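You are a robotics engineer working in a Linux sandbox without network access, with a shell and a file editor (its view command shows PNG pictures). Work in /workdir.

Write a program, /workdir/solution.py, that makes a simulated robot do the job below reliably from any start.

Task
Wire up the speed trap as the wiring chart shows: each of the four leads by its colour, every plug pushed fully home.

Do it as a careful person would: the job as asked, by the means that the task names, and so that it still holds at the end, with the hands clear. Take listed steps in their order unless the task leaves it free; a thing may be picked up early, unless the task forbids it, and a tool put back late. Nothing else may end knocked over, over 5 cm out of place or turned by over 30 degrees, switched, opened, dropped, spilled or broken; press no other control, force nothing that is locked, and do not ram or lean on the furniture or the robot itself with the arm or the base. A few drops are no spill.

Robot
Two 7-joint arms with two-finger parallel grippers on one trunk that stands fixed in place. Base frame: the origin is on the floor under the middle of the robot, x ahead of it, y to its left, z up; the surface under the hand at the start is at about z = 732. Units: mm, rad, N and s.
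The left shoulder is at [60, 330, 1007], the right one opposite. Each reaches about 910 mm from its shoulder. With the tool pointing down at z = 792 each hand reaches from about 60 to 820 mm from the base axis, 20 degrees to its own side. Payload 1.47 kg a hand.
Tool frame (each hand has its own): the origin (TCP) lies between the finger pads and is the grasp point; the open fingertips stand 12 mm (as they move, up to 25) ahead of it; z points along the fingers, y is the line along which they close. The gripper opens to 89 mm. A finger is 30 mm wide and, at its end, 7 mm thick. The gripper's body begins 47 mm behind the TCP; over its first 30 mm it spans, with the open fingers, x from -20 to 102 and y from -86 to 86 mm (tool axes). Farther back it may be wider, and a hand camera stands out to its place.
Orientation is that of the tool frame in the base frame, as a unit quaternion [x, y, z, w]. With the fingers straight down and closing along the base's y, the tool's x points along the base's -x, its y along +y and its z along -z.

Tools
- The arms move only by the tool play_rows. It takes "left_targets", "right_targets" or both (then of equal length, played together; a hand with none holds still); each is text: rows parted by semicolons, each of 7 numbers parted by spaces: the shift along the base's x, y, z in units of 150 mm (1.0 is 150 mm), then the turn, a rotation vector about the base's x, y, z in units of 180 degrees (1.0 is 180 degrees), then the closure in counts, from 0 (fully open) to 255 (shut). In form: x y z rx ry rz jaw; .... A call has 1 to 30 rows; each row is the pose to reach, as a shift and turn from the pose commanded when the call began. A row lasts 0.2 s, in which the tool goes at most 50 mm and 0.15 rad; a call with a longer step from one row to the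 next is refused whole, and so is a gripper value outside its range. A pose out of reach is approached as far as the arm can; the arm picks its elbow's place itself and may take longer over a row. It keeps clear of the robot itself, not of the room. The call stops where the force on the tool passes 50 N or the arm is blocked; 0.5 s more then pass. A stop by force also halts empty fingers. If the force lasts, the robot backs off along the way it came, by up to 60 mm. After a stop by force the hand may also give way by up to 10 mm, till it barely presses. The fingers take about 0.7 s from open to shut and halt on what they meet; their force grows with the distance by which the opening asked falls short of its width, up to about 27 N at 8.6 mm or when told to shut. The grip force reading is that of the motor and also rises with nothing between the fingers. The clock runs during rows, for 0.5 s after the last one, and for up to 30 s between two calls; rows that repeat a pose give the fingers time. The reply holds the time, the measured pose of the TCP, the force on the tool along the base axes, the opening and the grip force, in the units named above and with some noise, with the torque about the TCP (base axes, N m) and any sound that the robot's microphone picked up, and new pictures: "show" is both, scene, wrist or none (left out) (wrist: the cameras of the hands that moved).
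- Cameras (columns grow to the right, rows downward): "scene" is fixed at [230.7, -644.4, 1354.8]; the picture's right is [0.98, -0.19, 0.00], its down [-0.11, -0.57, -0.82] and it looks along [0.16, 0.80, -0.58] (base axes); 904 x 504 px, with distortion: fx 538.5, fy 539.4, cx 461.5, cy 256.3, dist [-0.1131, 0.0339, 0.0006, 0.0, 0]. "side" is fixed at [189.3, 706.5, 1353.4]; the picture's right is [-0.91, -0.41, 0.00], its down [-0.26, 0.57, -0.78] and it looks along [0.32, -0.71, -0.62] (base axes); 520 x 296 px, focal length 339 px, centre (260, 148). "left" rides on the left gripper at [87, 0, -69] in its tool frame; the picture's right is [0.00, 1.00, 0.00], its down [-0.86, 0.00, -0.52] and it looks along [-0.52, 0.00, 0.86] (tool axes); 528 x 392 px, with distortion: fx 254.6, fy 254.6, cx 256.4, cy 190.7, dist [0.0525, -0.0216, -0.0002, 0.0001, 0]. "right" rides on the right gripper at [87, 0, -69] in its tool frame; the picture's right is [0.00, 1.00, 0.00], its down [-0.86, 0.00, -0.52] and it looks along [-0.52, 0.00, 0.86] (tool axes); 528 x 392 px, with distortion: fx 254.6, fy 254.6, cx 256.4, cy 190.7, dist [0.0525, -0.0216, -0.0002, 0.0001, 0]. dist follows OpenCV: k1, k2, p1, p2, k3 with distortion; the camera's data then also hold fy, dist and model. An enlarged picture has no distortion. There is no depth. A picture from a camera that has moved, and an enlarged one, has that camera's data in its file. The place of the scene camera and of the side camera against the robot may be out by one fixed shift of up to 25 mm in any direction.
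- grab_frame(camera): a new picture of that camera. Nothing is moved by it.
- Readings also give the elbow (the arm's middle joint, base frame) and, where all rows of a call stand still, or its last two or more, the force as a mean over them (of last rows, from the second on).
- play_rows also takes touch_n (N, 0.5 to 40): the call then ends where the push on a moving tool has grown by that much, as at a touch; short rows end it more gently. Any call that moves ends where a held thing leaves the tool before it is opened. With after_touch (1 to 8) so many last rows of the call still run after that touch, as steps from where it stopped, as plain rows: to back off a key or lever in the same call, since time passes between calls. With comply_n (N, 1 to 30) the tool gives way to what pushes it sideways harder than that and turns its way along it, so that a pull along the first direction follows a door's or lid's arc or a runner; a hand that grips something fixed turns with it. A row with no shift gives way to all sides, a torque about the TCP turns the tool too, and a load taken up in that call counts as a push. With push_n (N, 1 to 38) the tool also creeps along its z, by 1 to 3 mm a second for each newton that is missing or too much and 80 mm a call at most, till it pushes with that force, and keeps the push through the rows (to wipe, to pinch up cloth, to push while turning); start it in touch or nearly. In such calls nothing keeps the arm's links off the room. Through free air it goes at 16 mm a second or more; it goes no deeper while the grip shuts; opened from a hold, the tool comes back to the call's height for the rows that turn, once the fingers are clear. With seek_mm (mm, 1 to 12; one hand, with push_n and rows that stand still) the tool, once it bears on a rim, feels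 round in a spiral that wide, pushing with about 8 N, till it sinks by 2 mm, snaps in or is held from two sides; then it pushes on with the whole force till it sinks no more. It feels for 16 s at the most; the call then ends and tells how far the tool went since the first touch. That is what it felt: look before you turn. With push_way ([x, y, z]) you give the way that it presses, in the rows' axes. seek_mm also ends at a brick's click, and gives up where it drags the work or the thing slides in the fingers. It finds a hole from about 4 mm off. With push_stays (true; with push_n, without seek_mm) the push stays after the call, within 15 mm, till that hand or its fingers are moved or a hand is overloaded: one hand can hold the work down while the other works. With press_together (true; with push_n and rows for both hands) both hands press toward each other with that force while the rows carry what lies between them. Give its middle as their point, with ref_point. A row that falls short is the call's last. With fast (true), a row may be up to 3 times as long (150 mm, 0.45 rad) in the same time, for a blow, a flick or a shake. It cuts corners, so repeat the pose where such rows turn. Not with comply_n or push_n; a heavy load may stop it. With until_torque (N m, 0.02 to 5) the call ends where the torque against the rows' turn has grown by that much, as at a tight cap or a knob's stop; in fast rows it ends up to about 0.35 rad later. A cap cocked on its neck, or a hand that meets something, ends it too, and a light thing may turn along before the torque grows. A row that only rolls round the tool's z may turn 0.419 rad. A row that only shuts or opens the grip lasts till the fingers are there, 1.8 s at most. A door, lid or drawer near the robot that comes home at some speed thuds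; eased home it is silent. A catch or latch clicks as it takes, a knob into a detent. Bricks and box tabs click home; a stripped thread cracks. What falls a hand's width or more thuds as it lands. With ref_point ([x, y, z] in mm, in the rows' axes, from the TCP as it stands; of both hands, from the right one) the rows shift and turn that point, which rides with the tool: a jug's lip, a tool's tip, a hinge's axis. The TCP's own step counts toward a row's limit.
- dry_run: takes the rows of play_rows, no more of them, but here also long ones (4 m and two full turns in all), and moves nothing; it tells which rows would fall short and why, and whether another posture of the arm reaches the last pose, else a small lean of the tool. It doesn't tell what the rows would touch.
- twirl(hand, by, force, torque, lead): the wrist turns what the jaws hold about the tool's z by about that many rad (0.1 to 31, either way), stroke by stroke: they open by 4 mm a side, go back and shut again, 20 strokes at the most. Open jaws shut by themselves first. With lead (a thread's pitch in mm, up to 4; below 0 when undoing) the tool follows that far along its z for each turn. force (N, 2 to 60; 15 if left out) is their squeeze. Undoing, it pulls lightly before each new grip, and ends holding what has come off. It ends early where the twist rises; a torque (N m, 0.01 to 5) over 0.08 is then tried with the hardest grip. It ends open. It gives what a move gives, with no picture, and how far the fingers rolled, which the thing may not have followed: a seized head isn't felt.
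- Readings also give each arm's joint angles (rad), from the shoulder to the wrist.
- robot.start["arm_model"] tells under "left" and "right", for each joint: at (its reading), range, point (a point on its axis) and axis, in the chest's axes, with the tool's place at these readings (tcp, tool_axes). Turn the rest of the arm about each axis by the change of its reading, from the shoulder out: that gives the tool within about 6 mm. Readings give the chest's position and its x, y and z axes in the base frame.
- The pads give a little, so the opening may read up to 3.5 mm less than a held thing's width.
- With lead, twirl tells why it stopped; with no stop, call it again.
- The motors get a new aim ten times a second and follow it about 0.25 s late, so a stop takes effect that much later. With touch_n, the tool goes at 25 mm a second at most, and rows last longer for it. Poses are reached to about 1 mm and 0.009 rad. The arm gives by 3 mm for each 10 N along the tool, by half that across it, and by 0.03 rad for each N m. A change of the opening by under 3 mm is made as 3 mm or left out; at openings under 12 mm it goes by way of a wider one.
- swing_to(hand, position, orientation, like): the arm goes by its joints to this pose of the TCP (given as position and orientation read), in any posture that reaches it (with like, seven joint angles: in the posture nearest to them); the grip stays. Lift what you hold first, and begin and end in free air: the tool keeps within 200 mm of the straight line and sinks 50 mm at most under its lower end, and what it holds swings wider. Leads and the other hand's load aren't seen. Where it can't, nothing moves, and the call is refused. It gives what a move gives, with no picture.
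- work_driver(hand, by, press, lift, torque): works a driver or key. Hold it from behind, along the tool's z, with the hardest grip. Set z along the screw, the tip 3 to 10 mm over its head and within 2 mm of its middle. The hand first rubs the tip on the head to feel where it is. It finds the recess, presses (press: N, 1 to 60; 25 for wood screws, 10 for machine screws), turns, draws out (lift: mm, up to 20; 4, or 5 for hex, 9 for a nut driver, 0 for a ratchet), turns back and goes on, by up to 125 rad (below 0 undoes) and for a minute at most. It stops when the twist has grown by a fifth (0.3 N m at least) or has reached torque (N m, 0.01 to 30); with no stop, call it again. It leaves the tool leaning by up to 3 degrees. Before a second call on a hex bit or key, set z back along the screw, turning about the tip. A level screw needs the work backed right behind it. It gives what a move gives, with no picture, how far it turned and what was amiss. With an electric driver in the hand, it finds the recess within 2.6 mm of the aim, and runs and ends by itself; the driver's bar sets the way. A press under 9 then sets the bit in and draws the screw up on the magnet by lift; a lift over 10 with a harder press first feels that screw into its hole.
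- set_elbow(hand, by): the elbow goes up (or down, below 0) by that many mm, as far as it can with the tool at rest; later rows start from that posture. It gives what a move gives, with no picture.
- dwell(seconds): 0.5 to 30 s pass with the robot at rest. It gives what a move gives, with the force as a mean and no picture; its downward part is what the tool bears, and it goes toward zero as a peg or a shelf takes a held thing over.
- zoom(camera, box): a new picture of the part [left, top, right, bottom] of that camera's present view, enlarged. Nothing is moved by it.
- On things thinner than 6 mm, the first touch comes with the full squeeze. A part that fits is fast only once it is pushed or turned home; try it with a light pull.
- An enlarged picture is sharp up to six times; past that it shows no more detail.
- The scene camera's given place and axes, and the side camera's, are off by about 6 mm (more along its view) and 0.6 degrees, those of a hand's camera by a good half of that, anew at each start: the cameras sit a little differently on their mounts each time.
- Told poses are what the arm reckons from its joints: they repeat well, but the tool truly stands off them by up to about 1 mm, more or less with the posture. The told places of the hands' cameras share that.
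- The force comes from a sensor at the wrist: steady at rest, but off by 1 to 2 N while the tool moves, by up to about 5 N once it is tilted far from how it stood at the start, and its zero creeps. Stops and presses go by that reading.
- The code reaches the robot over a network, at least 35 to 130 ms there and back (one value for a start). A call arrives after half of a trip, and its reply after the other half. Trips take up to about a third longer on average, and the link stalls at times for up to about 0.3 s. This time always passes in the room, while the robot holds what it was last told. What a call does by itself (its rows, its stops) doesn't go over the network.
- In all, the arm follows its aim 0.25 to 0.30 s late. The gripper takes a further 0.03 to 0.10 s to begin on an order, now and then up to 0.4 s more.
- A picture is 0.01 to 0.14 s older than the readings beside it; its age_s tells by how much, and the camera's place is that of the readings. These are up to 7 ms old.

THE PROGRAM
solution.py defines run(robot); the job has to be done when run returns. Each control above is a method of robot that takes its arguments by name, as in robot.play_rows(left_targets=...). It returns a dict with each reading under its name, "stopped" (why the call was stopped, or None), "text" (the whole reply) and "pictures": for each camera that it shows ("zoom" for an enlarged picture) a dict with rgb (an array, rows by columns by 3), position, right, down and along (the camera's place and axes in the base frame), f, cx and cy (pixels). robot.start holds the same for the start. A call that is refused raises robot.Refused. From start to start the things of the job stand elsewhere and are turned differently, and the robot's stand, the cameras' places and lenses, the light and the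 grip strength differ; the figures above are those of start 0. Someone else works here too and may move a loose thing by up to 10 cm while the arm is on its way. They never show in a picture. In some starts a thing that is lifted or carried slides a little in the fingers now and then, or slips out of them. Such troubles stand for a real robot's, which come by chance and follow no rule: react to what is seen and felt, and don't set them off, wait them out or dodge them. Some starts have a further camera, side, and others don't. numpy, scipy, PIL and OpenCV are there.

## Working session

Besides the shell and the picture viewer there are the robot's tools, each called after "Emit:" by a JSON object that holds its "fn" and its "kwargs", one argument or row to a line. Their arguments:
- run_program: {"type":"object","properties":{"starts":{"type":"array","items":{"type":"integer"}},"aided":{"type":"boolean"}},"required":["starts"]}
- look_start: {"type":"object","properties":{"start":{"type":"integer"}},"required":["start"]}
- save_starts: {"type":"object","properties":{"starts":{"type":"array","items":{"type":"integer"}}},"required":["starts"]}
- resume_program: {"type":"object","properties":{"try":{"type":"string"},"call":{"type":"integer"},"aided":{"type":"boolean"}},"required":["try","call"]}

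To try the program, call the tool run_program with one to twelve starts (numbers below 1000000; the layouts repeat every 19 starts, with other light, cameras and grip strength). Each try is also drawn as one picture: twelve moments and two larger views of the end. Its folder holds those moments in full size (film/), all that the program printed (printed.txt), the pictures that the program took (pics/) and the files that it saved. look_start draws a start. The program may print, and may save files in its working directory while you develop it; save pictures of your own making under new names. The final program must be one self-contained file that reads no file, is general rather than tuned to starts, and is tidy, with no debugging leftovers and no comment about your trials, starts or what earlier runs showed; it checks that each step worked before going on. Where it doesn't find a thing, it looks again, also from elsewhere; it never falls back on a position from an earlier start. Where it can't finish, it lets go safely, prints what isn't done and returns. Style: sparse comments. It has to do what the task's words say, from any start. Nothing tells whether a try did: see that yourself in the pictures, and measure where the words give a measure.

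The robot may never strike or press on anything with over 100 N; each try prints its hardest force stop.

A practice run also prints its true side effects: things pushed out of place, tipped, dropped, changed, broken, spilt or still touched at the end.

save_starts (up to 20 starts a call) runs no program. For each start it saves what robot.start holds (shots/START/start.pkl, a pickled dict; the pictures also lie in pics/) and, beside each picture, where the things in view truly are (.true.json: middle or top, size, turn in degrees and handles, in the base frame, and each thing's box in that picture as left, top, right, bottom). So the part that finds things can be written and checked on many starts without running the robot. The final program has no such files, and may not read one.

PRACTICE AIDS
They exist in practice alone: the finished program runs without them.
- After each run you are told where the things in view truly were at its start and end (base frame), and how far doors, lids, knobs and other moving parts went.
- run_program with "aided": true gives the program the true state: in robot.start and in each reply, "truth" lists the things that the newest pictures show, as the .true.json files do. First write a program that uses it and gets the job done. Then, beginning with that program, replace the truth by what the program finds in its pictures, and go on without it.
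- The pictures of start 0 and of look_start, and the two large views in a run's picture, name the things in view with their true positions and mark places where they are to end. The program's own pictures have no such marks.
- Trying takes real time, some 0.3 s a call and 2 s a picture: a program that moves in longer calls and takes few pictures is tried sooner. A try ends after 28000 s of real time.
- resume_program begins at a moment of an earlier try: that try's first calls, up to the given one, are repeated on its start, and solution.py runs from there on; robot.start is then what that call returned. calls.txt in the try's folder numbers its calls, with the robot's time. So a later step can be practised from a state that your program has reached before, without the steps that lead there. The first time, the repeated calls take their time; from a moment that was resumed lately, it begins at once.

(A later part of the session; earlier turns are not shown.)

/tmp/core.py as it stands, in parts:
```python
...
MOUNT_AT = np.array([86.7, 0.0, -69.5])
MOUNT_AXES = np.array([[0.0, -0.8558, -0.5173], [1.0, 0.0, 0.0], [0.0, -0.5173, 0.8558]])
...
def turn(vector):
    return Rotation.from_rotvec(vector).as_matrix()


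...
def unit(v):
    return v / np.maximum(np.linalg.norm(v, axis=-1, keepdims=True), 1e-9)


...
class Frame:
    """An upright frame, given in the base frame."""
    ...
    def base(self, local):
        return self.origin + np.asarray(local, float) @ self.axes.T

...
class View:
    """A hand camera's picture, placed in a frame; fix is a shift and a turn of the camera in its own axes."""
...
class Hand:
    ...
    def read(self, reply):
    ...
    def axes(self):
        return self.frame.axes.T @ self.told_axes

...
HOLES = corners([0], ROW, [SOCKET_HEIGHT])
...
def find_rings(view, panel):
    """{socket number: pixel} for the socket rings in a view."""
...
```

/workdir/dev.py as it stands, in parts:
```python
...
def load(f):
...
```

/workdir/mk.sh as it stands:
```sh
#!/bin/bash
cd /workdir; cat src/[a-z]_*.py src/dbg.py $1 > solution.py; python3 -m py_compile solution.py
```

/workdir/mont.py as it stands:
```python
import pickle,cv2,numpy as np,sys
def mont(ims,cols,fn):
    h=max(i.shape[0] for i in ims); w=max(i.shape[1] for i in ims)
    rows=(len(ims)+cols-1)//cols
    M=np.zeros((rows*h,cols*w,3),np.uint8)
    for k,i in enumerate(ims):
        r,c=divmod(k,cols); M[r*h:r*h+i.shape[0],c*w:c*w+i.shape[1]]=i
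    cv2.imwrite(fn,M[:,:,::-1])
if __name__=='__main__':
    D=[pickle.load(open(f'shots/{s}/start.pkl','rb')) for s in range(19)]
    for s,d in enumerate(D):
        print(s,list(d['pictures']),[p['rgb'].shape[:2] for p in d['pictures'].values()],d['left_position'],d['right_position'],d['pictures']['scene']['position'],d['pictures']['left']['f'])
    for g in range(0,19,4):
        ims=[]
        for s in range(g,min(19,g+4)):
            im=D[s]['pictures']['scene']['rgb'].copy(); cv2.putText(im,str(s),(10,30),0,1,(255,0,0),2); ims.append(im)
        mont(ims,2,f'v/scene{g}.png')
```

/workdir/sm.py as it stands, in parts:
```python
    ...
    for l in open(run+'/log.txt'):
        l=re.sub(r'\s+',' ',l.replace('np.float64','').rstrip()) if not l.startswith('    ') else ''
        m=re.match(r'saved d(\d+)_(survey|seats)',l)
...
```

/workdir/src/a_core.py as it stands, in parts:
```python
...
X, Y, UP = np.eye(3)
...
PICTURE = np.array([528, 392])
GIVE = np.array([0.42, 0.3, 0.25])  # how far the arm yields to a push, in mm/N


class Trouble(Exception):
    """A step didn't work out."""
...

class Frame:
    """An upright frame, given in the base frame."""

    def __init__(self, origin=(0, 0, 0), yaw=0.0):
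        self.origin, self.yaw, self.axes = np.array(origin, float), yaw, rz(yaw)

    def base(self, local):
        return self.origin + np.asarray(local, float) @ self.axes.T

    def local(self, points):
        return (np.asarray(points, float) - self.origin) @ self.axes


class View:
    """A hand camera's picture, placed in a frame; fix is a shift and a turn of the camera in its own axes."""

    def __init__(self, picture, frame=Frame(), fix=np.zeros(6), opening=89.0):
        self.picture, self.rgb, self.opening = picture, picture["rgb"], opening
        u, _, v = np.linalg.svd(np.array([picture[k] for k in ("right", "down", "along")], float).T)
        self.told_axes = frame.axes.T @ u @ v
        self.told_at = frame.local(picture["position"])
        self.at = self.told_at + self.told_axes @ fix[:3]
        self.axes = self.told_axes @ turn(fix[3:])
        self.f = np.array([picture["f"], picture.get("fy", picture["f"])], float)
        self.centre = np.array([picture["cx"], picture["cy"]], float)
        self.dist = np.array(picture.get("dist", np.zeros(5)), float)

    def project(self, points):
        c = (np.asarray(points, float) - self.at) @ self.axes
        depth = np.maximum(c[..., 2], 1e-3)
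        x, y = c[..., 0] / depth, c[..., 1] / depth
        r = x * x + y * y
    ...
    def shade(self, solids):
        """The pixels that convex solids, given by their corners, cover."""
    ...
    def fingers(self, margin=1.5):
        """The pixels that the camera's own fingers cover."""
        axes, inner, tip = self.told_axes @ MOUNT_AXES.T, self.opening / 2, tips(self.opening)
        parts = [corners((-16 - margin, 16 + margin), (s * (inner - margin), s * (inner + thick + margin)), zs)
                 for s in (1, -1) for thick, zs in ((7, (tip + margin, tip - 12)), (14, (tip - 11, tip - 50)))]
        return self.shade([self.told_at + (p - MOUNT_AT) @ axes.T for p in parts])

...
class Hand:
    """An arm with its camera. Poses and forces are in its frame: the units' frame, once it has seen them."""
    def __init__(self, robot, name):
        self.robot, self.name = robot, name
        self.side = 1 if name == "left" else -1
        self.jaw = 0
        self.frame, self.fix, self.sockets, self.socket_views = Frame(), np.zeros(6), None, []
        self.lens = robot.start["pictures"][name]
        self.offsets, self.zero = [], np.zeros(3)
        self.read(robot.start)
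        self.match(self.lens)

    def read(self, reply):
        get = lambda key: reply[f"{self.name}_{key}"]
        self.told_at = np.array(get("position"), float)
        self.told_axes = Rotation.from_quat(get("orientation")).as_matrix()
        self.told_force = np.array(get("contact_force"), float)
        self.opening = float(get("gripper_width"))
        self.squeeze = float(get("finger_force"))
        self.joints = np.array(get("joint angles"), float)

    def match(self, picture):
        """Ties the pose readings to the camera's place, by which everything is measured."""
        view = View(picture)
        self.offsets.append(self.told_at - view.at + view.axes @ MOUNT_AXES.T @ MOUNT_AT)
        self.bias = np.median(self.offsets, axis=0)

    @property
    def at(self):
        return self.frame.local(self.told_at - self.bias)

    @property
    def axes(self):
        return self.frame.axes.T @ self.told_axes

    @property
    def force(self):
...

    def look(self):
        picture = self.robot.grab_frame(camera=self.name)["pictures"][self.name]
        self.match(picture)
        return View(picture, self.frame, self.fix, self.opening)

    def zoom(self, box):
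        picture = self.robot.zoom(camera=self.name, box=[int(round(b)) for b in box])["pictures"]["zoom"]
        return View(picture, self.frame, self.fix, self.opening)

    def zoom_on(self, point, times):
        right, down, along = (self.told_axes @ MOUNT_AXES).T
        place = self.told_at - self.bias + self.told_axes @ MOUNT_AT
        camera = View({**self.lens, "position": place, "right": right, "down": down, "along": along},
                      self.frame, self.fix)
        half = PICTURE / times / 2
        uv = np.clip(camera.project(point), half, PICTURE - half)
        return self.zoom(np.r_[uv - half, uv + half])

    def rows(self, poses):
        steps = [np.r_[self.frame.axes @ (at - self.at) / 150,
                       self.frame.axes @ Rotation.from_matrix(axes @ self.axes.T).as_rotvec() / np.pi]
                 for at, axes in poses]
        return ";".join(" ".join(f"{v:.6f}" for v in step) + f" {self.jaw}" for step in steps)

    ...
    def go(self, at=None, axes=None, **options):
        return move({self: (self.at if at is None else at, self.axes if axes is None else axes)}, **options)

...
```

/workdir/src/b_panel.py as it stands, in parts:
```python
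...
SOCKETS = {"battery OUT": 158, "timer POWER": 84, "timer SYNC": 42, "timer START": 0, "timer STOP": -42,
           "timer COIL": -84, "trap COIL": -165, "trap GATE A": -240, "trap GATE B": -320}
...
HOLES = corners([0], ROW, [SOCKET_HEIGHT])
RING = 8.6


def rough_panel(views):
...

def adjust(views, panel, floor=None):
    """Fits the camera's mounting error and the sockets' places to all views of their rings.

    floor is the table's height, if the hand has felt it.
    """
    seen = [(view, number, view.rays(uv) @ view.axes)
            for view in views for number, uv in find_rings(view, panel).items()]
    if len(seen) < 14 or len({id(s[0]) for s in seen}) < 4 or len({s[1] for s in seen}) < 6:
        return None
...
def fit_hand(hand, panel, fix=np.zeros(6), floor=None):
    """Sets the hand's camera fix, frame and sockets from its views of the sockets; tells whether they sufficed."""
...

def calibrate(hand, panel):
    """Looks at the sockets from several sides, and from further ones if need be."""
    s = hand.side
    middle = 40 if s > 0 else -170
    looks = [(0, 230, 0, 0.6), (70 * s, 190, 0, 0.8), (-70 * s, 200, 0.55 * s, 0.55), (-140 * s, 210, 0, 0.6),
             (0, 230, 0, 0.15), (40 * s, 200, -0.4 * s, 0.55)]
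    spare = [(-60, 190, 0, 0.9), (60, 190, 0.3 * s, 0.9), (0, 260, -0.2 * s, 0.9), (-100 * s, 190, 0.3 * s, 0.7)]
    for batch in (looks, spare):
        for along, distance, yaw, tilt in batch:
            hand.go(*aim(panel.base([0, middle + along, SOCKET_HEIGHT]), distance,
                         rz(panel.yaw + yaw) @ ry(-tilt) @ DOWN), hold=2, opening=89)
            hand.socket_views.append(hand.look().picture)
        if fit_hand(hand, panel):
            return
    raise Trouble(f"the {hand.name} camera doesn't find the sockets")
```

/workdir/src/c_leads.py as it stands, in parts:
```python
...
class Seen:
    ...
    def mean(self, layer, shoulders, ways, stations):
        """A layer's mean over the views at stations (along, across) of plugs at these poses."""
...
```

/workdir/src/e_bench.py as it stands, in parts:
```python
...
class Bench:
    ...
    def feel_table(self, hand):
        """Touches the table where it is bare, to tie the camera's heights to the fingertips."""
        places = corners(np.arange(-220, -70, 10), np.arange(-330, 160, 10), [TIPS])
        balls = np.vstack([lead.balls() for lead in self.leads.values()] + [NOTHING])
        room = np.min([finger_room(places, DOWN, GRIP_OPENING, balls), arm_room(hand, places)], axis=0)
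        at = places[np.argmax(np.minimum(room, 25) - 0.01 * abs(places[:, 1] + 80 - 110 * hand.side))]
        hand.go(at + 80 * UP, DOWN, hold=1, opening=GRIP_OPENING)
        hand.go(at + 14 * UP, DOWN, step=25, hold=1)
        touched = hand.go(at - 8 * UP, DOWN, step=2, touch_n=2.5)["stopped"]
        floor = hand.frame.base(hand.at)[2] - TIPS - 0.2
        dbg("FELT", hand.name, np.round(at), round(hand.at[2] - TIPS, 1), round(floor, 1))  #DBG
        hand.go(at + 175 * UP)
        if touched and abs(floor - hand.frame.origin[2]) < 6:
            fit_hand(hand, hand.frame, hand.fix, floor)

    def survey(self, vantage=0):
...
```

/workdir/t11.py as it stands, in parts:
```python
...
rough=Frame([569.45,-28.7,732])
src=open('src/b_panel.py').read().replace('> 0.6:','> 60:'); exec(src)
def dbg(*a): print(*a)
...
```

```bash
cd /workdir && cat > t12.py <<'EOF'
exec(open('dev.py').read())
out,_=pickle.load(open('runs/023_start100716/calib.pkl','rb'))
model=pickle.load(open(sorted(glob.glob('shots/*/start.pkl'))[0],'rb'))['arm_model']['right']
rough=Frame([569.45,-28.7,732])
def chain(q):
    Rm,t=np.eye(3),np.zeros(3); ax=[];pt=[]
    for a,p,q0,qq in zip(model['axis'],model['point'],model['at'],q):
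        a=Rm@unit(np.array(a)); p=Rm@np.array(p)+t; ax.append(a);pt.append(p+[0,0,1007])
        Q=turn(a*(qq-q0)); Rm=Q@Rm; t=Q@(t-p)+p
    return np.array(ax),np.array(pt),Rm@np.array(model['tcp'])+t+[0,0,1007]
obs=[]
for o in out:
    v=View(o[2]); ax,pt,tcp=chain(o[3])
    r=find_rings(v,rough)
    obs.append((v,ax,pt,list(r),np.array([v.rays(uv)@v.axes for uv in r.values()])))
    print(np.round(tcp-(v.at-v.axes@MOUNT_AXES.T@MOUNT_AT),1),end='')
print()
def fit(sig,lens=0):
    def miss(x):
        fr=Frame(rough.origin+x[6:9],x[9]/100); so=fr.base(HOLES); dq=x[10:17]/100; m=[]
        for v,ax,pt,n,rays in obs:
            at=v.told_at+(np.cross(ax,v.told_at-pt)*dq[:,None]).sum(0); A=turn(dq@ax)@v.told_axes
            c=((so[n]-at)@A-x[:3])@turn(x[3:6]/100); ry_=unit(rays*[1+x[17]/100,1+x[17]/100,1]); m.append(c-ry_*(c*ry_).sum(1,keepdims=True))
        return m
    x=least_squares(lambda x:np.r_[np.vstack(miss(x)).ravel()/.25,x[:3]/[3,3,5],x[3:6]/.5,x[6:10]/50,x[10:17]/sig,x[17]/(lens+1e-6)],np.zeros(18)).x
    print(sig,np.round(x,2),np.median(np.linalg.norm(np.vstack(miss(x)),axis=1)).round(2),[np.linalg.norm(m,axis=1).mean().round(1) for m in miss(x)])
np.set_printoptions(suppress=True,linewidth=200)
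for s in (1e-3,.1,.3,1): fit(s)
fit(1e-3,2)
EOF
python3 t12.py | sed 's/np.float64//g'
```

```text
[-0.1  0.2 -0.6][-0.3  0.3 -1. ][ 0.3 -0.2  0. ][0.2 0.2 0.1][-0.4  0.6 -0.7][ 0.3 -0.8 -0. ][ 0.  -0.7 -0.4][-0.1 -0.3 -0.5][ 0.1 -0.4  0. ][-0.4 -0.3 -0.7]
0.001 [-1.81  6.28 -4.41 -0.5   0.8  -0.65  3.14 -0.39  5.55 -0.33  0.    0.    0.    0.   -0.   -0.    0.   -0.  ] 1.06 [(1.1), (2.8), (0.4), (0.6), (2.0), (1.2), (1.1), (1.2), (0.6), (1.0)]
0.1 [-1.37  2.72 -3.68  0.01  0.24 -0.66 -0.37  2.08  0.21  0.35  0.   -0.01  0.34  0.36 -0.4  -0.5  -0.03  0.  ] 0.12 [(0.1), (0.3), (0.1), (0.1), (0.2), (0.1), (0.1), (0.1), (0.2), (0.1)]
0.3 [-1.19  2.11 -3.47 -0.1   0.09 -0.49 -0.65  2.6  -0.17  0.4   0.03 -0.07  0.42  0.41 -0.41 -0.54 -0.16  0.  ] 0.09 [(0.1), (0.2), (0.1), (0.2), (0.1), (0.1), (0.1), (0.0), (0.1), (0.1)]
1 [-0.92  2.03 -3.44 -0.11 -0.08 -0.22 -1.53  4.07 -0.23  0.69  0.31 -0.07  0.43  0.42 -0.4  -0.55 -0.47  0.  ] 0.09 [(0.1), (0.2), (0.1), (0.2), (0.1), (0.1), (0.1), (0.0), (0.1), (0.1)]
0.001 [-1.82  6.46 -5.   -0.48  0.83 -0.64  3.24 -0.3   5.66 -0.33  0.    0.    0.    0.   -0.   -0.    0.   -0.29] 1.06 [(1.1), (2.8), (0.4), (0.6), (2.0), (1.2), (1.1), (1.2), (0.6), (1.0)]
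```

```bash
cd /workdir && python3 - <<'EOF'
p='src/a_core.py'
s=open(p).read()
def rep(a,b):
    global s
    assert s.count(a)==1,(a,s.count(a))
    s=s.replace(a,b)
rep('''GIVE = np.array([0.42, 0.3, 0.25])  # how far the arm yields to a push, in mm/N
''','''GIVE = np.array([0.42, 0.3, 0.25])  # how far the arm yields to a push, in mm/N
# A hand's errors: a shift and a turn of its camera, in the camera's axes, and those of the seven joint readings.
NO_FIX = np.zeros(13)
''')
rep('''class Frame:
''','''def joint_screws(start, name, joints):
    """How the hand moves with each joint: rows of a turn and a shift, in the base frame."""
    model = start["arm_model"][name]
    axes, origin = np.array(start["chest axes"], float).T, np.array(start["chest position"], float)
    screws = []
    for axis, point, change in zip(model["axis"], model["point"], joints - model["at"]):
        axis, point = unit(axes @ axis), axes @ point + origin
        screws.append(np.r_[axis, np.cross(point, axis)])
        step = turn(change * axis)
        axes, origin = step @ axes, step @ (origin - point) + point
    return np.array(screws)


def trued(at, axes, screws, fix):
    """A told pose without the errors of the joint readings."""
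    spin, shift = np.split(fix[6:] @ screws, 2)
    return at + np.cross(spin, at) + shift, turn(spin) @ axes


class Frame:
''')
rep('''    """A hand camera's picture, placed in a frame; fix is a shift and a turn of the camera in its own axes."""

    def __init__(self, picture, frame=Frame(), fix=np.zeros(6), opening=89.0):
        self.picture, self.rgb, self.opening = picture, picture["rgb"], opening
        u, _, v = np.linalg.svd(np.array([picture[k] for k in ("right", "down", "along")], float).T)
        self.told_axes = frame.axes.T @ u @ v
        self.told_at = frame.local(picture["position"])
        self.at = self.told_at + self.told_axes @ fix[:3]
        self.axes = self.told_axes @ turn(fix[3:])
''','''    """A hand camera's picture, placed in a frame."""

    def __init__(self, picture, frame=Frame(), fix=NO_FIX, opening=89.0):
        self.picture, self.rgb, self.opening = picture, picture["rgb"], opening
        u, _, v = np.linalg.svd(np.array([picture[k] for k in ("right", "down", "along")], float).T)
        at, axes = trued(np.array(picture["position"], float), u @ v, picture["screws"], fix)
        self.mount_at, self.mount_axes = frame.local(at), frame.axes.T @ axes
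        self.at = self.mount_at + self.mount_axes @ fix[:3]
        self.axes = self.mount_axes @ turn(fix[3:6])
''')
rep('''self.told_axes @ MOUNT_AXES.T, self.opening / 2''','''self.mount_axes @ MOUNT_AXES.T, self.opening / 2''')
rep('''self.shade([self.told_at + (p''','''self.shade([self.mount_at + (p''')
rep('''        self.frame, self.fix, self.sockets, self.socket_views = Frame(), np.zeros(6), None, []
        self.lens = robot.start["pictures"][name]
        self.offsets, self.zero = [], np.zeros(3)
        self.read(robot.start)
        self.match(self.lens)
''','''        self.frame, self.fix, self.sockets, self.socket_pictures = Frame(), NO_FIX, None, []
        self.offsets, self.zero = [], np.zeros(3)
        self.read(robot.start)
        self.lens = self.view(robot.start["pictures"][name]).picture
        self.match(self.lens)
''')
rep('''        self.joints = np.array(get("joint angles"), float)
''','''        self.joints = np.array(get("joint angles"), float)
        self.screws = joint_screws(self.robot.start, self.name, self.joints)
''')
rep('''        self.squeeze = float(get("finger_force"))
''','''        self.squeeze = float(get("finger_force"))  #DBG
''')
rep('''        return self.frame.local(self.told_at - self.bias)

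    @property
    def axes(self):
        return self.frame.axes.T @ self.told_axes
''','''        return self.frame.local(self.pose(self.fix)[0])

    @property
    def axes(self):
        return self.frame.axes.T @ self.pose(self.fix)[1]
''')
rep('''    @property
    def at(self):''','''    def pose(self, fix):
        return trued(self.told_at - self.bias, self.told_axes, self.screws, fix)

    @property
    def at(self):''')
rep('''    def look(self):
        picture = self.robot.grab_frame(camera=self.name)["pictures"][self.name]
        self.match(picture)
        return View(picture, self.frame, self.fix, self.opening)

    def zoom(self, box):
        picture = self.robot.zoom(camera=self.name, box=[int(round(b)) for b in box])["pictures"]["zoom"]
        return View(picture, self.frame, self.fix, self.opening)
''','''    def view(self, picture):
        return View({**picture, "screws": self.screws}, self.frame, self.fix, self.opening)

    def look(self):
        view = self.view(self.robot.grab_frame(camera=self.name)["pictures"][self.name])
        self.match(view.picture)
        return view

    def zoom(self, box):
        return self.view(self.robot.zoom(camera=self.name, box=[int(round(b)) for b in box])["pictures"]["zoom"])
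''')
rep('''        camera = View({**self.lens, "position": place, "right": right, "down": down, "along": along},
                      self.frame, self.fix)
''','''        camera = self.view({**self.lens, "position": place, "right": right, "down": down, "along": along})
''')
rep('''        steps = [np.r_[self.frame.axes @ (at - self.at) / 150,
                       self.frame.axes @ Rotation.from_matrix(axes @ self.axes.T).as_rotvec() / np.pi]
                 for at, axes in poses]
''','''        here, turned = self.at, self.axes
        steps = [np.r_[self.frame.axes @ (at - here) / 150,
                       self.frame.axes @ Rotation.from_matrix(axes @ turned.T).as_rotvec() / np.pi]
                 for at, axes in poses]
''')
open(p,'w').write(s)

p='src/b_panel.py'
s=open(p).read()
old=s[s.index('def adjust('):s.index('def calibrate(')]
rep(old,'''def adjust(hand, panel, slack, on_table=False):
    """Fits the hand's errors, its frame and the sockets' places to its pictures; tells whether they agree to slack mm.

    on_table says that the fingertips touch the table.
    """
    sights = []
    for picture in hand.socket_pictures:
        view = View(picture, fix=hand.fix)
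        rings = find_rings(view, panel)
        if rings:
            sights.append((picture, list(rings), view.rays(list(rings.values())) @ view.axes))
    numbers = [number for sight in sights for number in sight[1]]
    if len(numbers) < 14 or len(sights) < 4 or len(set(numbers)) < 6:
        return False
    # The usual sizes of the hand's errors, the frame's shift and yaw, and the sockets' offsets.
    sizes = np.r_[3, 3, 5, [0.005] * 3, [0.0015] * 7, 50, 50, 50, 0.5, [0.4] * HOLES.size]

    def unpack(x):
        fix, shift, yaw, offsets = np.split(x * sizes, [13, 16, 17])
        frame = Frame(panel.origin + shift, panel.yaw + yaw[0])
        return fix, frame, HOLES + offsets.reshape(-1, 3)

    def misses(x):
        fix, frame, sockets = unpack(x)
        rows = []
        for picture, seen, rays in sights:
            view = View(picture, frame, fix)
            c = (sockets[seen] - view.at) @ view.axes
            rows.append(c - rays * (c * rays).sum(1, keepdims=True))
        return np.vstack(rows)

    def residuals(x):
        fix, frame, _ = unpack(x)
        m = misses(x).ravel() / 0.25
        height = frame.local(hand.pose(fix)[0])[2] - TOUCHING
        return np.r_[m / (1 + (m / 3) ** 2) ** 0.25, x, on_table * height / 0.15]

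    x = least_squares(residuals, np.zeros(len(sizes))).x
    dbg("adjust", len(numbers), np.round((x * sizes)[:17] * np.r_[1, 1, 1, [100] * 10, 1, 1, 1, 100], 2).tolist(), np.median(np.linalg.norm(misses(x), axis=1)))  #DBG
    if np.median(np.linalg.norm(misses(x), axis=1)) > slack:
        return False
    hand.fix, hand.frame, sockets = unpack(x)
    hand.sockets = dict(zip(SOCKETS, sockets))
    return True


''')
rep('''    for batch in (looks, spare):''','''    for batch, slack in ((looks, 0.35), (spare, 1.5)):''')
rep('hand.socket_views.append','hand.socket_pictures.append')
rep('if fit_hand(hand, panel):','if adjust(hand, panel, slack):')
rep('''RING = 8.6
''','''RING = 8.6
TOUCHING = 25.2  # the TCP's height where the fingertips meet the table
''')
open(p,'w').write(s)

p='src/e_bench.py'
s=open(p).read()
rep('''        floor = hand.frame.base(hand.at)[2] - TIPS - 0.2
        dbg("FELT", hand.name, np.round(at), round(hand.at[2] - TIPS, 1), round(floor, 1))  #DBG
        hand.go(at + 175 * UP)
        if touched and abs(floor - hand.frame.origin[2]) < 6:
            fit_hand(hand, hand.frame, hand.fix, floor)
''','''        dbg("FELT", hand.name, np.round(at), round(hand.at[2] - TIPS, 1))  #DBG
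        if touched and abs(hand.at[2] - TOUCHING) < 6:
            adjust(hand, hand.frame, 1.5, on_table=True)
        dbg("frame", hand.name, np.round(hand.frame.origin, 1), round(hand.frame.yaw, 4))  #DBG
        hand.go(at + 175 * UP)
''')
open(p,'w').write(s)
EOF
./mk.sh && cat > t13.py <<'EOF'
exec(open('dev.py').read())
def dbg(*a): print(*a)
out,_=pickle.load(open('runs/023_start100716/calib.pkl','rb'))
st=pickle.load(open(sorted(glob.glob('shots/*/start.pkl'))[0],'rb'))
print([k for k in st if 'chest' in k], st['chest axes'])
class Rb: start=st
h=Hand(Rb,'right')
for n in (6,10):
    h.fix=NO_FIX
    h.socket_pictures=[{**o[2],'screws':joint_screws(st,'right',o[3])} for o in out[:n]]
    t=time.process_time(); print(adjust(h,Frame([569.45,-28.7,732]),.35),time.process_time()-t,h.frame.origin)
EOF
python3 t13.py
```

```text
['chest position', 'chest axes'] [[1.0, 0.0004, 0.0], [-0.0004, 1.0, 0.0], [0.0, 0.0, 1.0]]
adjust 38 [-0.98, 2.58, -3.91, -0.06, 0.15, -0.78, 0.01, 0.12, 0.13, 0.24, -0.43, -0.49, -0.07, 0.25, 1.3, 0.09, 0.25] 0.10823155904532805
True 1.6627646450000002 [569.7041329  -27.40405456 732.08934265]
adjust 65 [-1.24, 2.49, -3.6, -0.02, 0.16, -0.66, 0.01, -0.03, 0.38, 0.38, -0.4, -0.52, -0.06, -0.49, 2.28, -0.03, 0.35] 0.10639229614831028
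True 2.157909463 [568.95631883 -26.41757572 731.96553401]
```

```bash
cd /workdir && ./mk.sh && python3 -c "
import random
random.seed(7)
print([100716,924036]+[random.randrange(20,50000)*19+l for l in (16,16,14,15,2,11,17,1,7,8)])"
```

```text
[100716, 924036, 403614, 188230, 492019, 810916, 60498, 90584, 667658, 117573, 455722, 726055]
```

Emit:
{"fn": "run_program", "kwargs": {
  "starts": [100716,924036,403614,188230,492019,810916,60498,90584,667658,117573,455722,726055]
}}

```text
start 100716: the program ran to its end; ended at 820 s after 489 calls; force stops 0; side effects: none; picture: runs/024_start100716/film.png
truly, at the start (base frame, mm): yellow lead middle [342.0, -181.0, 735.0]; yellow plug middle [332.0, 46.0, 738.0], turned 13.0 degrees; yellow plug middle [352.0, -409.0, 738.0], turned 150.0 degrees; blue lead middle [505.0, -207.0, 735.0]; blue plug middle [539.0, 26.0, 738.0], turned 12.0 degrees; blue plug middle [470.0, -440.0, 738.0], turned 4.0 degrees; red lead middle [507.0, -226.0, 737.0]; red plug middle [493.0, -71.0, 738.0], turned 6.0 degrees; red plug middle [507.0, -382.0, 738.0], turned 176.0 degrees; black lead middle [509.0, -51.0, 735.0]; black plug middle [538.0, 102.0, 738.0], turned 140.0 degrees; black plug middle [480.0, -204.0, 738.0], turned 107.0 degrees
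truly, at the end (base frame, mm): yellow lead middle [451.0, -149.0, 749.0]; yellow plug middle [558.0, -28.0, 768.0], turned 88.0 degrees; yellow plug middle [558.0, -268.0, 768.0], turned -97.0 degrees; blue lead middle [454.0, -211.0, 747.0]; blue plug middle [558.0, -70.0, 768.0], turned -71.0 degrees; blue plug middle [558.0, -348.0, 768.0], turned 94.0 degrees; red lead middle [473.0, -155.0, 760.0]; red plug middle [556.0, -112.0, 768.0], turned 87.0 degrees; red plug middle [556.0, -193.0, 769.0], turned 91.0 degrees; black lead middle [472.0, 94.0, 752.0]; black plug middle [556.0, 130.0, 768.0], turned -90.0 degrees; black plug middle [556.0, 56.0, 769.0], turned -80.0 degrees; new coil middle [460.0, -550.0, 755.0], turned -82.0 degrees; scrap tray middle [600.0, -550.0, 746.0], turned -90.0 degrees
All four leads are plugged in.

start 924036: the program ran to its end; ended at 804 s after 493 calls; force stops 0; side effects: none; picture: runs/024_start924036/film.png
truly, at the start (base frame, mm): yellow lead middle [364.0, -123.0, 735.0]; yellow plug middle [394.0, 99.0, 738.0], turned 176.0 degrees; yellow plug middle [331.0, -347.0, 738.0], turned -13.0 degrees; blue lead middle [365.0, -63.0, 735.0]; blue plug middle [316.0, 167.0, 738.0], turned 15.0 degrees; blue plug middle [415.0, -294.0, 738.0], turned 162.0 degrees; red lead middle [363.0, -94.0, 736.0]; red plug middle [444.0, 37.0, 738.0], turned 150.0 degrees; red plug middle [320.0, -239.0, 738.0], turned 0.0 degrees; black lead middle [413.0, 23.0, 736.0]; black plug middle [438.0, 177.0, 738.0], turned -10.0 degrees; black plug middle [403.0, -132.0, 738.0], turned 178.0 degrees; new coil middle [360.0, -450.0, 755.0], turned -82.0 degrees; wiring chart middle [782.0, -14.0, 923.0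], turned -89.0 degrees; scrap tray middle [500.0, -450.0, 746.0], turned -90.0 degrees
truly, at the end (base frame, mm): yellow lead middle [351.0, -53.0, 747.0]; yellow plug middle [458.0, 72.0, 768.0], turned -65.0 degrees; yellow plug middle [458.0, -168.0, 768.0], turned -93.0 degrees; blue lead middle [353.0, -107.0, 748.0]; blue plug middle [458.0, 30.0, 768.0], turned -71.0 degrees; blue plug middle [458.0, -248.0, 768.0], turned 99.0 degrees; red lead middle [373.0, -56.0, 754.0]; red plug middle [456.0, -12.0, 768.0], turned -90.0 degrees; red plug middle [456.0, -93.0, 768.0], turned -42.0 degrees; black lead middle [372.0, 181.0, 759.0]; black plug middle [456.0, 230.0, 768.0], turned -90.0 degrees; black plug middle [456.0, 156.0, 768.0], turned -98.0 degrees; new coil middle [360.0, -450.0, 755.0], turned -82.0 degrees; scrap tray middle [500.0, -450.0, 746.0], turned -90.0 degrees; clamp nut middle [464.0, -670.0, 804.0], turned -90.0 degrees; clamp bridge middle [510.0, -670.0, 802.0], turned -90.0 degrees
All four leads are plugged in.

start 403614: the program ran to its end; ended at 935 s after 538 calls; force stops 0; side effects: none; picture: runs/024_start403614/film.png
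truly, at the start (base frame, mm): yellow lead middle [342.0, -181.0, 735.0]; yellow plug middle [332.0, 46.0, 738.0], turned 13.0 degrees; yellow plug middle [352.0, -409.0, 738.0], turned 150.0 degrees; blue lead middle [505.0, -207.0, 735.0]; blue plug middle [539.0, 26.0, 738.0], turned 12.0 degrees; blue plug middle [470.0, -440.0, 738.0], turned 4.0 degrees; red lead middle [507.0, -226.0, 737.0]; red plug middle [493.0, -71.0, 738.0], turned 6.0 degrees; red plug middle [507.0, -382.0, 738.0], turned 176.0 degrees; black lead middle [509.0, -51.0, 735.0]; black plug middle [538.0, 102.0, 738.0], turned 140.0 degrees; black plug middle [480.0, -204.0, 738.0], turned 107.0 degrees; new coil middle [460.0, -550.0, 755.0], turned -82.0 degrees; scrap tray middle [600.0, -550.0, 746.0], turned -90.0 degrees
truly, at the end (base frame, mm): yellow lead middle [451.0, -149.0, 749.0]; yellow plug middle [558.0, -28.0, 768.0], turned -91.0 degrees; yellow plug middle [558.0, -268.0, 768.0], turned 106.0 degrees; blue lead middle [454.0, -210.0, 747.0]; blue plug middle [558.0, -70.0, 768.0], turned -81.0 degrees; blue plug middle [558.0, -348.0, 768.0], turned -102.0 degrees; red lead middle [472.0, -157.0, 757.0]; red plug middle [556.0, -112.0, 768.0], turned -90.0 degrees; red plug middle [556.0, -193.0, 768.0], turned -92.0 degrees; black lead middle [475.0, 103.0, 753.0]; black plug middle [556.0, 130.0, 768.0], turned -96.0 degrees; black plug middle [556.0, 56.0, 768.0], turned -86.0 degrees; new coil middle [460.0, -550.0, 755.0], turned -82.0 degrees; scrap tray middle [600.0, -550.0, 746.0], turned -90.0 degrees
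All four leads are plugged in.

start 188230: the program ran to its end; ended at 857 s after 507 calls; force stops 0; side effects: none; picture: runs/024_start188230/film.png
truly, at the start (base frame, mm): yellow lead middle [342.0, -181.0, 735.0]; yellow plug middle [332.0, 46.0, 738.0], turned 13.0 degrees; yellow plug middle [352.0, -409.0, 738.0], turned 150.0 degrees; blue lead middle [504.0, -207.0, 735.0]; blue plug middle [539.0, 26.0, 738.0], turned 12.0 degrees; blue plug middle [470.0, -441.0, 738.0], turned 4.0 degrees; red lead middle [507.0, -227.0, 737.0]; red plug middle [493.0, -71.0, 738.0], turned 6.0 degrees; red plug middle [506.0, -382.0, 738.0], turned 176.0 degrees; black lead middle [509.0, -51.0, 735.0]; black plug middle [538.0, 102.0, 738.0], turned 140.0 degrees; black plug middle [479.0, -204.0, 738.0], turned 107.0 degrees; new coil middle [460.0, -550.0, 755.0], turned -82.0 degrees; scrap tray middle [600.0, -550.0, 746.0], turned -90.0 degrees
truly, at the end (base frame, mm): yellow lead middle [451.0, -149.0, 749.0]; yellow plug middle [558.0, -28.0, 768.0], turned -94.0 degrees; yellow plug middle [558.0, -268.0, 768.0], turned -112.0 degrees; blue lead middle [453.0, -211.0, 747.0]; blue plug middle [558.0, -70.0, 768.0], turned -85.0 degrees; blue plug middle [558.0, -348.0, 768.0], turned 96.0 degrees; red lead middle [474.0, -156.0, 756.0]; red plug middle [556.0, -112.0, 768.0], turned -85.0 degrees; red plug middle [556.0, -193.0, 768.0], turned 90.0 degrees; black lead middle [472.0, 94.0, 752.0]; black plug middle [556.0, 130.0, 768.0], turned -95.0 degrees; black plug middle [556.0, 56.0, 768.0], turned -87.0 degrees; new coil middle [460.0, -550.0, 755.0], turned -82.0 degrees; scrap tray middle [600.0, -550.0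, 746.0], turned -90.0 degrees
All four leads are plugged in.

start 492019: the program ran to its end; ended at 705 s after 460 calls; force stops 0; side effects: none; picture: runs/024_start492019/film.png
truly, at the start (base frame, mm): yellow lead middle [238.0, 73.0, 735.0]; yellow plug middle [223.0, 300.0, 738.0], turned 10.0 degrees; yellow plug middle [253.0, -155.0, 738.0], turned 23.0 degrees; blue lead middle [336.0, 24.0, 735.0]; blue plug middle [301.0, 257.0, 738.0], turned 14.0 degrees; blue plug middle [372.0, -210.0, 738.0], turned 15.0 degrees; red lead middle [389.0, -73.0, 735.0]; red plug middle [335.0, 73.0, 738.0], turned -165.0 degrees; red plug middle [442.0, -219.0, 738.0], turned 118.0 degrees; black lead middle [406.0, 64.0, 735.0]; black plug middle [385.0, 218.0, 738.0], turned 161.0 degrees; black plug middle [427.0, -90.0, 738.0], turned 32.0 degrees; new coil middle [360.0, -400.0, 755.0], turned -82.0 degrees; scrap tray middle [500.0, -400.0, 746.0], turned -90.0 degrees; wiring chart middle [784.0, 40.0, 923.0], turned -90.0 degrees
truly, at the end (base frame, mm): yellow lead middle [351.0, 1.0, 749.0]; yellow plug middle [458.0, 122.0, 768.0], turned 72.0 degrees; yellow plug middle [458.0, -118.0, 768.0], turned 95.0 degrees; blue lead middle [355.0, -58.0, 747.0]; blue plug middle [458.0, 80.0, 768.0], turned 71.0 degrees; blue plug middle [458.0, -198.0, 768.0], turned 102.0 degrees; red lead middle [371.0, 2.0, 759.0]; red plug middle [456.0, 38.0, 768.0], turned -97.0 degrees; red plug middle [456.0, -43.0, 769.0], turned -88.0 degrees; black lead middle [372.0, 247.0, 754.0]; black plug middle [456.0, 280.0, 768.0], turned 104.0 degrees; black plug middle [456.0, 206.0, 768.0], turned -86.0 degrees; new coil middle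 [360.0, -400.0, 755.0], turned -82.0 degrees; clamp nut middle [464.0, -620.0, 804.0], turned -90.0 degrees; scrap tray middle [500.0, -400.0, 746.0], turned -90.0 degrees; clamp bridge middle [510.0, -620.0, 802.0], turned -90.0 degrees
Trying again: the cable is caught.
All four leads are plugged in.

start 810916: the program ran to its end; ended at 644 s after 428 calls; force stops 0; side effects: none; picture: runs/024_start810916/film.png
truly, at the start (base frame, mm): yellow lead middle [240.0, -35.0, 735.0]; yellow plug middle [232.0, 193.0, 738.0], turned 8.0 degrees; yellow plug middle [247.0, -263.0, 738.0], turned 21.0 degrees; blue lead middle [329.0, -138.0, 735.0]; blue plug middle [290.0, 95.0, 738.0], turned 15.0 degrees; blue plug middle [369.0, -371.0, 738.0], turned 17.0 degrees; red lead middle [416.0, -131.0, 735.0]; red plug middle [431.0, 24.0, 738.0], turned 169.0 degrees; red plug middle [400.0, -286.0, 738.0], turned 95.0 degrees; black lead middle [384.0, 90.0, 735.0]; black plug middle [376.0, 246.0, 738.0], turned 156.0 degrees; black plug middle [392.0, -65.0, 738.0], turned 27.0 degrees; new coil middle [360.0, -450.0, 755.0], turned -82.0 degrees; scrap tray middle [500.0, -450.0, 746.0], turned -90.0 degrees
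truly, at the end (base frame, mm): yellow lead middle [351.0, -49.0, 749.0]; yellow plug middle [458.0, 72.0, 767.0], turned -79.0 degrees; yellow plug middle [458.0, -168.0, 768.0], turned -125.0 degrees; blue lead middle [353.0, -110.0, 747.0]; blue plug middle [458.0, 30.0, 768.0], turned -86.0 degrees; blue plug middle [458.0, -248.0, 768.0], turned 97.0 degrees; red lead middle [371.0, -58.0, 762.0]; red plug middle [456.0, -12.0, 768.0], turned -88.0 degrees; red plug middle [456.0, -93.0, 768.0], turned -97.0 degrees; black lead middle [372.0, 197.0, 754.0]; black plug middle [456.0, 230.0, 768.0], turned 147.0 degrees; black plug middle [456.0, 156.0, 768.0], turned -85.0 degrees; new coil middle [360.0, -450.0, 755.0], turned -82.0 degrees; scrap tray middle [500.0, -450.0, 746.0], turned -90.0 degrees; clamp nut middle [464.0, -670.0, 804.0], turned -90.0 degrees; clamp bridge middle [510.0, -670.0, 802.0], turned -90.0 degrees
All four leads are plugged in.

start 60498: the program ran to its end; ended at 766 s after 482 calls; force stops 0; side effects: none; picture: runs/024_start60498/film.png
truly, at the start (base frame, mm): yellow lead middle [417.0, -201.0, 734.0]; yellow plug middle [460.0, 23.0, 738.0], turned 172.0 degrees; yellow plug middle [376.0, -426.0, 736.0], turned -5.0 degrees; blue lead middle [395.0, -182.0, 736.0]; blue plug middle [381.0, 54.0, 738.0], turned 5.0 degrees; blue plug middle [413.0, -418.0, 737.0], turned -149.0 degrees; red lead middle [406.0, -193.0, 736.0]; red plug middle [343.0, -53.0, 738.0], turned 30.0 degrees; red plug middle [445.0, -343.0, 738.0], turned -171.0 degrees; black lead middle [384.0, -10.0, 735.0]; black plug middle [333.0, 136.0, 738.0], turned 180.0 degrees; black plug middle [435.0, -158.0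, 738.0], turned 12.0 degrees; wiring chart middle [841.0, -106.0, 923.0], turned -90.0 degrees; new coil middle [410.0, -550.0, 755.0], turned -82.0 degrees
truly, at the end (base frame, mm): yellow lead middle [409.0, -166.0, 747.0]; yellow plug middle [508.0, -28.0, 768.0], turned 55.0 degrees; yellow plug middle [508.0, -268.0, 768.0], turned 93.0 degrees; blue lead middle [405.0, -200.0, 747.0]; blue plug middle [508.0, -70.0, 768.0], turned -90.0 degrees; blue plug middle [508.0, -348.0, 768.0], turned -92.0 degrees; red lead middle [422.0, -148.0, 756.0]; red plug middle [506.0, -112.0, 768.0], turned -95.0 degrees; red plug middle [506.0, -193.0, 768.0], turned 80.0 degrees; black lead middle [422.0, 90.0, 752.0]; black plug middle [506.0, 130.0, 768.0], turned 104.0 degrees; black plug middle [506.0, 56.0, 768.0], turned -83.0 degrees; new coil middle [410.0, -550.0, 755.0], turned -82.0 degrees; scrap tray middle [550.0, -550.0, 746.0], turned -90.0 degrees; clamp nut middle [514.0, -770.0, 804.0], turned -90.0 degrees
All four leads are plugged in.

start 90584: the program ran to its end; ended at 800 s after 494 calls; force stops 0; side effects: none; picture: runs/024_start90584/film.png
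truly, at the start (base frame, mm): yellow lead middle [414.0, 40.0, 736.0]; yellow plug middle [390.0, 266.0, 738.0], turned 5.0 degrees; yellow plug middle [434.0, -186.0, 738.0], turned -176.0 degrees; blue lead middle [333.0, 63.0, 735.0]; blue plug middle [348.0, 298.0, 738.0], turned 2.0 degrees; blue plug middle [318.0, -173.0, 738.0], turned 4.0 degrees; red lead middle [414.0, 18.0, 735.0]; red plug middle [460.0, 166.0, 738.0], turned 168.0 degrees; red plug middle [370.0, -131.0, 738.0], turned 6.0 degrees; black lead middle [482.0, 147.0, 735.0]; black plug middle [446.0, 300.0, 738.0], turned -178.0 degrees; black plug middle [492.0, -8.0, 738.0], turned 15.0 degrees; new coil middle [410.0, -400.0, 755.0], turned -82.0 degrees
truly, at the end (base frame, mm): yellow lead middle [406.0, 12.0, 748.0]; yellow plug middle [508.0, 122.0, 768.0], turned -75.0 degrees; yellow plug middle [508.0, -118.0, 768.0], turned -93.0 degrees; blue lead middle [403.0, -59.0, 748.0]; blue plug middle [508.0, 80.0, 768.0], turned 52.0 degrees; blue plug middle [508.0, -198.0, 768.0], turned 114.0 degrees; red lead middle [423.0, 1.0, 752.0]; red plug middle [506.0, 38.0, 768.0], turned -92.0 degrees; red plug middle [506.0, -43.0, 768.0], turned -94.0 degrees; black lead middle [421.0, 226.0, 762.0]; black plug middle [505.0, 279.0, 768.0], turned 123.0 degrees; black plug middle [505.0, 205.0, 769.0], turned -77.0 degrees; new coil middle [410.0, -400.0, 755.0], turned -82.0 degrees; clamp nut middle [514.0, -620.0, 804.0], turned -90.0 degrees; scrap tray middle [550.0, -400.0, 746.0], turned -90.0 degrees; clamp bridge middle [560.0, -620.0, 802.0], turned -90.0 degrees
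Trying again: the cable is caught.
All four leads are plugged in.

start 667658: the program ran to its end; ended at 778 s after 475 calls; force stops 0; side effects: none; picture: runs/024_start667658/film.png
truly, at the start (base frame, mm): yellow lead middle [225.0, -1.0, 735.0]; yellow plug middle [223.0, 227.0, 738.0], turned 7.0 degrees; yellow plug middle [227.0, -229.0, 738.0], turned 22.0 degrees; blue lead middle [421.0, -55.0, 735.0]; blue plug middle [444.0, 180.0, 738.0], turned 1.0 degrees; blue plug middle [405.0, -290.0, 738.0], turned -1.0 degrees; red lead middle [397.0, -153.0, 738.0]; red plug middle [459.0, -10.0, 738.0], turned 160.0 degrees; red plug middle [339.0, -297.0, 738.0], turned -22.0 degrees; black lead middle [404.0, 52.0, 736.0]; black plug middle [363.0, 202.0, 738.0], turned 12.0 degrees; black plug middle [459.0, -94.0, 738.0], turned -147.0 degrees; new coil middle [360.0, -450.0, 755.0], turned -82.0 degrees; scrap tray middle [500.0, -450.0, 746.0], turned -90.0 degrees; wiring chart middle [786.0, -12.0, 923.0], turned -88.0 degrees
truly, at the end (base frame, mm): yellow lead middle [351.0, -49.0, 751.0]; yellow plug middle [458.0, 72.0, 768.0], turned 91.0 degrees; yellow plug middle [458.0, -168.0, 768.0], turned 77.0 degrees; blue lead middle [353.0, -110.0, 747.0]; blue plug middle [458.0, 30.0, 768.0], turned -76.0 degrees; blue plug middle [458.0, -248.0, 768.0], turned -89.0 degrees; red lead middle [372.0, -54.0, 762.0]; red plug middle [456.0, -12.0, 768.0], turned 90.0 degrees; red plug middle [456.0, -93.0, 768.0], turned 91.0 degrees; black lead middle [372.0, 196.0, 752.0]; black plug middle [456.0, 230.0, 768.0], turned -94.0 degrees; black plug middle [456.0, 156.0, 768.0], turned -88.0 degrees; new coil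 middle [360.0, -450.0, 755.0], turned -82.0 degrees; scrap tray middle [500.0, -450.0, 746.0], turned -90.0 degrees; clamp nut middle [464.0, -670.0, 804.0], turned -90.0 degrees; clamp bridge middle [510.0, -670.0, 802.0], turned -90.0 degrees
All four leads are plugged in.

start 117573: the program ran to its end; ended at 739 s after 477 calls; force stops 0; side effects: none; picture: runs/024_start117573/film.png
truly, at the start (base frame, mm): yellow lead middle [357.0, -32.0, 735.0]; yellow plug middle [329.0, 193.0, 738.0], turned 17.0 degrees; yellow plug middle [345.0, -258.0, 738.0], turned 0.0 degrees; blue lead middle [413.0, -123.0, 735.0]; blue plug middle [408.0, 113.0, 738.0], turned 9.0 degrees; blue plug middle [418.0, -359.0, 738.0], turned 44.0 degrees; red lead middle [335.0, -114.0, 735.0]; red plug middle [337.0, 42.0, 738.0], turned 13.0 degrees; red plug middle [329.0, -270.0, 738.0], turned 172.0 degrees; black lead middle [374.0, 98.0, 735.0]; black plug middle [394.0, 252.0, 738.0], turned 172.0 degrees; black plug middle [354.0, -57.0, 738.0], turned -11.0 degrees; wiring chart middle [785.0, -9.0, 923.0], turned -90.0 degrees; new coil middle [360.0, -450.0, 755.0], turned -82.0 degrees; scrap tray middle [500.0, -450.0, 746.0], turned -90.0 degrees
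truly, at the end (base frame, mm): yellow lead middle [351.0, -49.0, 749.0]; yellow plug middle [458.0, 72.0, 768.0], turned -90.0 degrees; yellow plug middle [458.0, -168.0, 768.0], turned -93.0 degrees; blue lead middle [354.0, -111.0, 747.0]; blue plug middle [458.0, 30.0, 768.0], turned -87.0 degrees; blue plug middle [458.0, -248.0, 768.0], turned 100.0 degrees; red lead middle [371.0, -56.0, 761.0]; red plug middle [456.0, -12.0, 768.0], turned -90.0 degrees; red plug middle [456.0, -93.0, 768.0], turned -91.0 degrees; black lead middle [372.0, 197.0, 753.0]; black plug middle [456.0, 230.0, 768.0], turned 87.0 degrees; black plug middle [456.0, 156.0, 768.0], turned -88.0 degrees; new coil middle [360.0, -450.0, 755.0], turned -82.0 degrees; scrap tray middle [500.0, -450.0, 746.0], turned -90.0 degrees; clamp nut middle [464.0, -670.0, 804.0], turned -90.0 degrees; clamp bridge middle [510.0, -670.0, 802.0], turned -90.0 degrees
All four leads are plugged in.

start 455722: the program ran to its end; ended at 689 s after 431 calls; force stops 0; side effects: none; picture: runs/024_start455722/film.png
truly, at the start (base frame, mm): yellow lead middle [280.0, -70.0, 735.0]; yellow plug middle [281.0, 158.0, 738.0], turned 6.0 degrees; yellow plug middle [280.0, -298.0, 738.0], turned 19.0 degrees; blue lead middle [349.0, -193.0, 734.0]; blue plug middle [365.0, 42.0, 738.0], turned 174.0 degrees; blue plug middle [334.0, -429.0, 737.0], turned 19.0 degrees; red lead middle [419.0, -219.0, 735.0]; red plug middle [383.0, -67.0, 738.0], turned -175.0 degrees; red plug middle [455.0, -370.0, 738.0], turned 174.0 degrees; black lead middle [408.0, 5.0, 735.0]; black plug middle [367.0, 155.0, 738.0], turned 168.0 degrees; black plug middle [449.0, -146.0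, 738.0], turned 42.0 degrees; new coil middle [410.0, -550.0, 755.0], turned -82.0 degrees; scrap tray middle [550.0, -550.0, 746.0], turned -90.0 degrees
truly, at the end (base frame, mm): yellow lead middle [401.0, -149.0, 752.0]; yellow plug middle [508.0, -28.0, 768.0], turned 89.0 degrees; yellow plug middle [508.0, -268.0, 768.0], turned 34.0 degrees; blue lead middle [403.0, -212.0, 747.0]; blue plug middle [508.0, -70.0, 768.0], turned -87.0 degrees; blue plug middle [508.0, -348.0, 768.0], turned 96.0 degrees; red lead middle [422.0, -150.0, 753.0]; red plug middle [506.0, -112.0, 768.0], turned -110.0 degrees; red plug middle [506.0, -193.0, 768.0], turned -88.0 degrees; black lead middle [422.0, 98.0, 755.0]; black plug middle [506.0, 130.0, 768.0], turned 108.0 degrees; black plug middle [506.0, 56.0, 768.0], turned -85.0 degrees; new coil middle [410.0, -550.0, 755.0], turned -82.0 degrees; scrap tray middle [550.0, -550.0, 746.0], turned -90.0 degrees; clamp nut middle [514.0, -770.0, 804.0], turned -90.0 degrees
All four leads are plugged in.

start 726055: the program ran to its end; ended at 683 s after 436 calls; force stops 0; side effects: none; picture: runs/024_start726055/film.png
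truly, at the start (base frame, mm): yellow lead middle [284.0, 12.0, 735.0]; yellow plug middle [298.0, 240.0, 738.0], turned 3.0 degrees; yellow plug middle [271.0, -216.0, 738.0], turned 16.0 degrees; blue lead middle [390.0, 54.0, 735.0]; blue plug middle [351.0, 287.0, 738.0], turned 15.0 degrees; blue plug middle [429.0, -179.0, 738.0], turned 180.0 degrees; red lead middle [335.0, 51.0, 735.0]; red plug middle [323.0, 204.0, 738.0], turned -167.0 degrees; red plug middle [316.0, -103.0, 738.0], turned -7.0 degrees; black lead middle [488.0, 99.0, 735.0]; black plug middle [480.0, 255.0, 738.0], turned 156.0 degrees; black plug middle [495.0, -56.0, 738.0], turned 29.0 degrees
truly, at the end (base frame, mm): yellow lead middle [400.0, 0.0, 749.0]; yellow plug middle [508.0, 122.0, 768.0], turned -79.0 degrees; yellow plug middle [508.0, -118.0, 768.0], turned 92.0 degrees; blue lead middle [403.0, -59.0, 748.0]; blue plug middle [508.0, 80.0, 768.0], turned -44.0 degrees; blue plug middle [508.0, -198.0, 768.0], turned 93.0 degrees; red lead middle [423.0, 2.0, 753.0]; red plug middle [506.0, 38.0, 768.0], turned -90.0 degrees; red plug middle [506.0, -43.0, 768.0], turned 89.0 degrees; black lead middle [421.0, 235.0, 762.0]; black plug middle [506.0, 280.0, 768.0], turned -85.0 degrees; black plug middle [505.0, 206.0, 769.0], turned 102.0 degrees; new coil middle [410.0, -400.0, 755.0], turned -82.0 degrees; clamp nut middle [514.0, -620.0, 804.0], turned -90.0 degrees; scrap tray middle [550.0, -400.0, 746.0], turned -90.0 degrees; clamp bridge middle [560.0, -620.0, 802.0], turned -90.0 degrees
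All four leads are plugged in.
```

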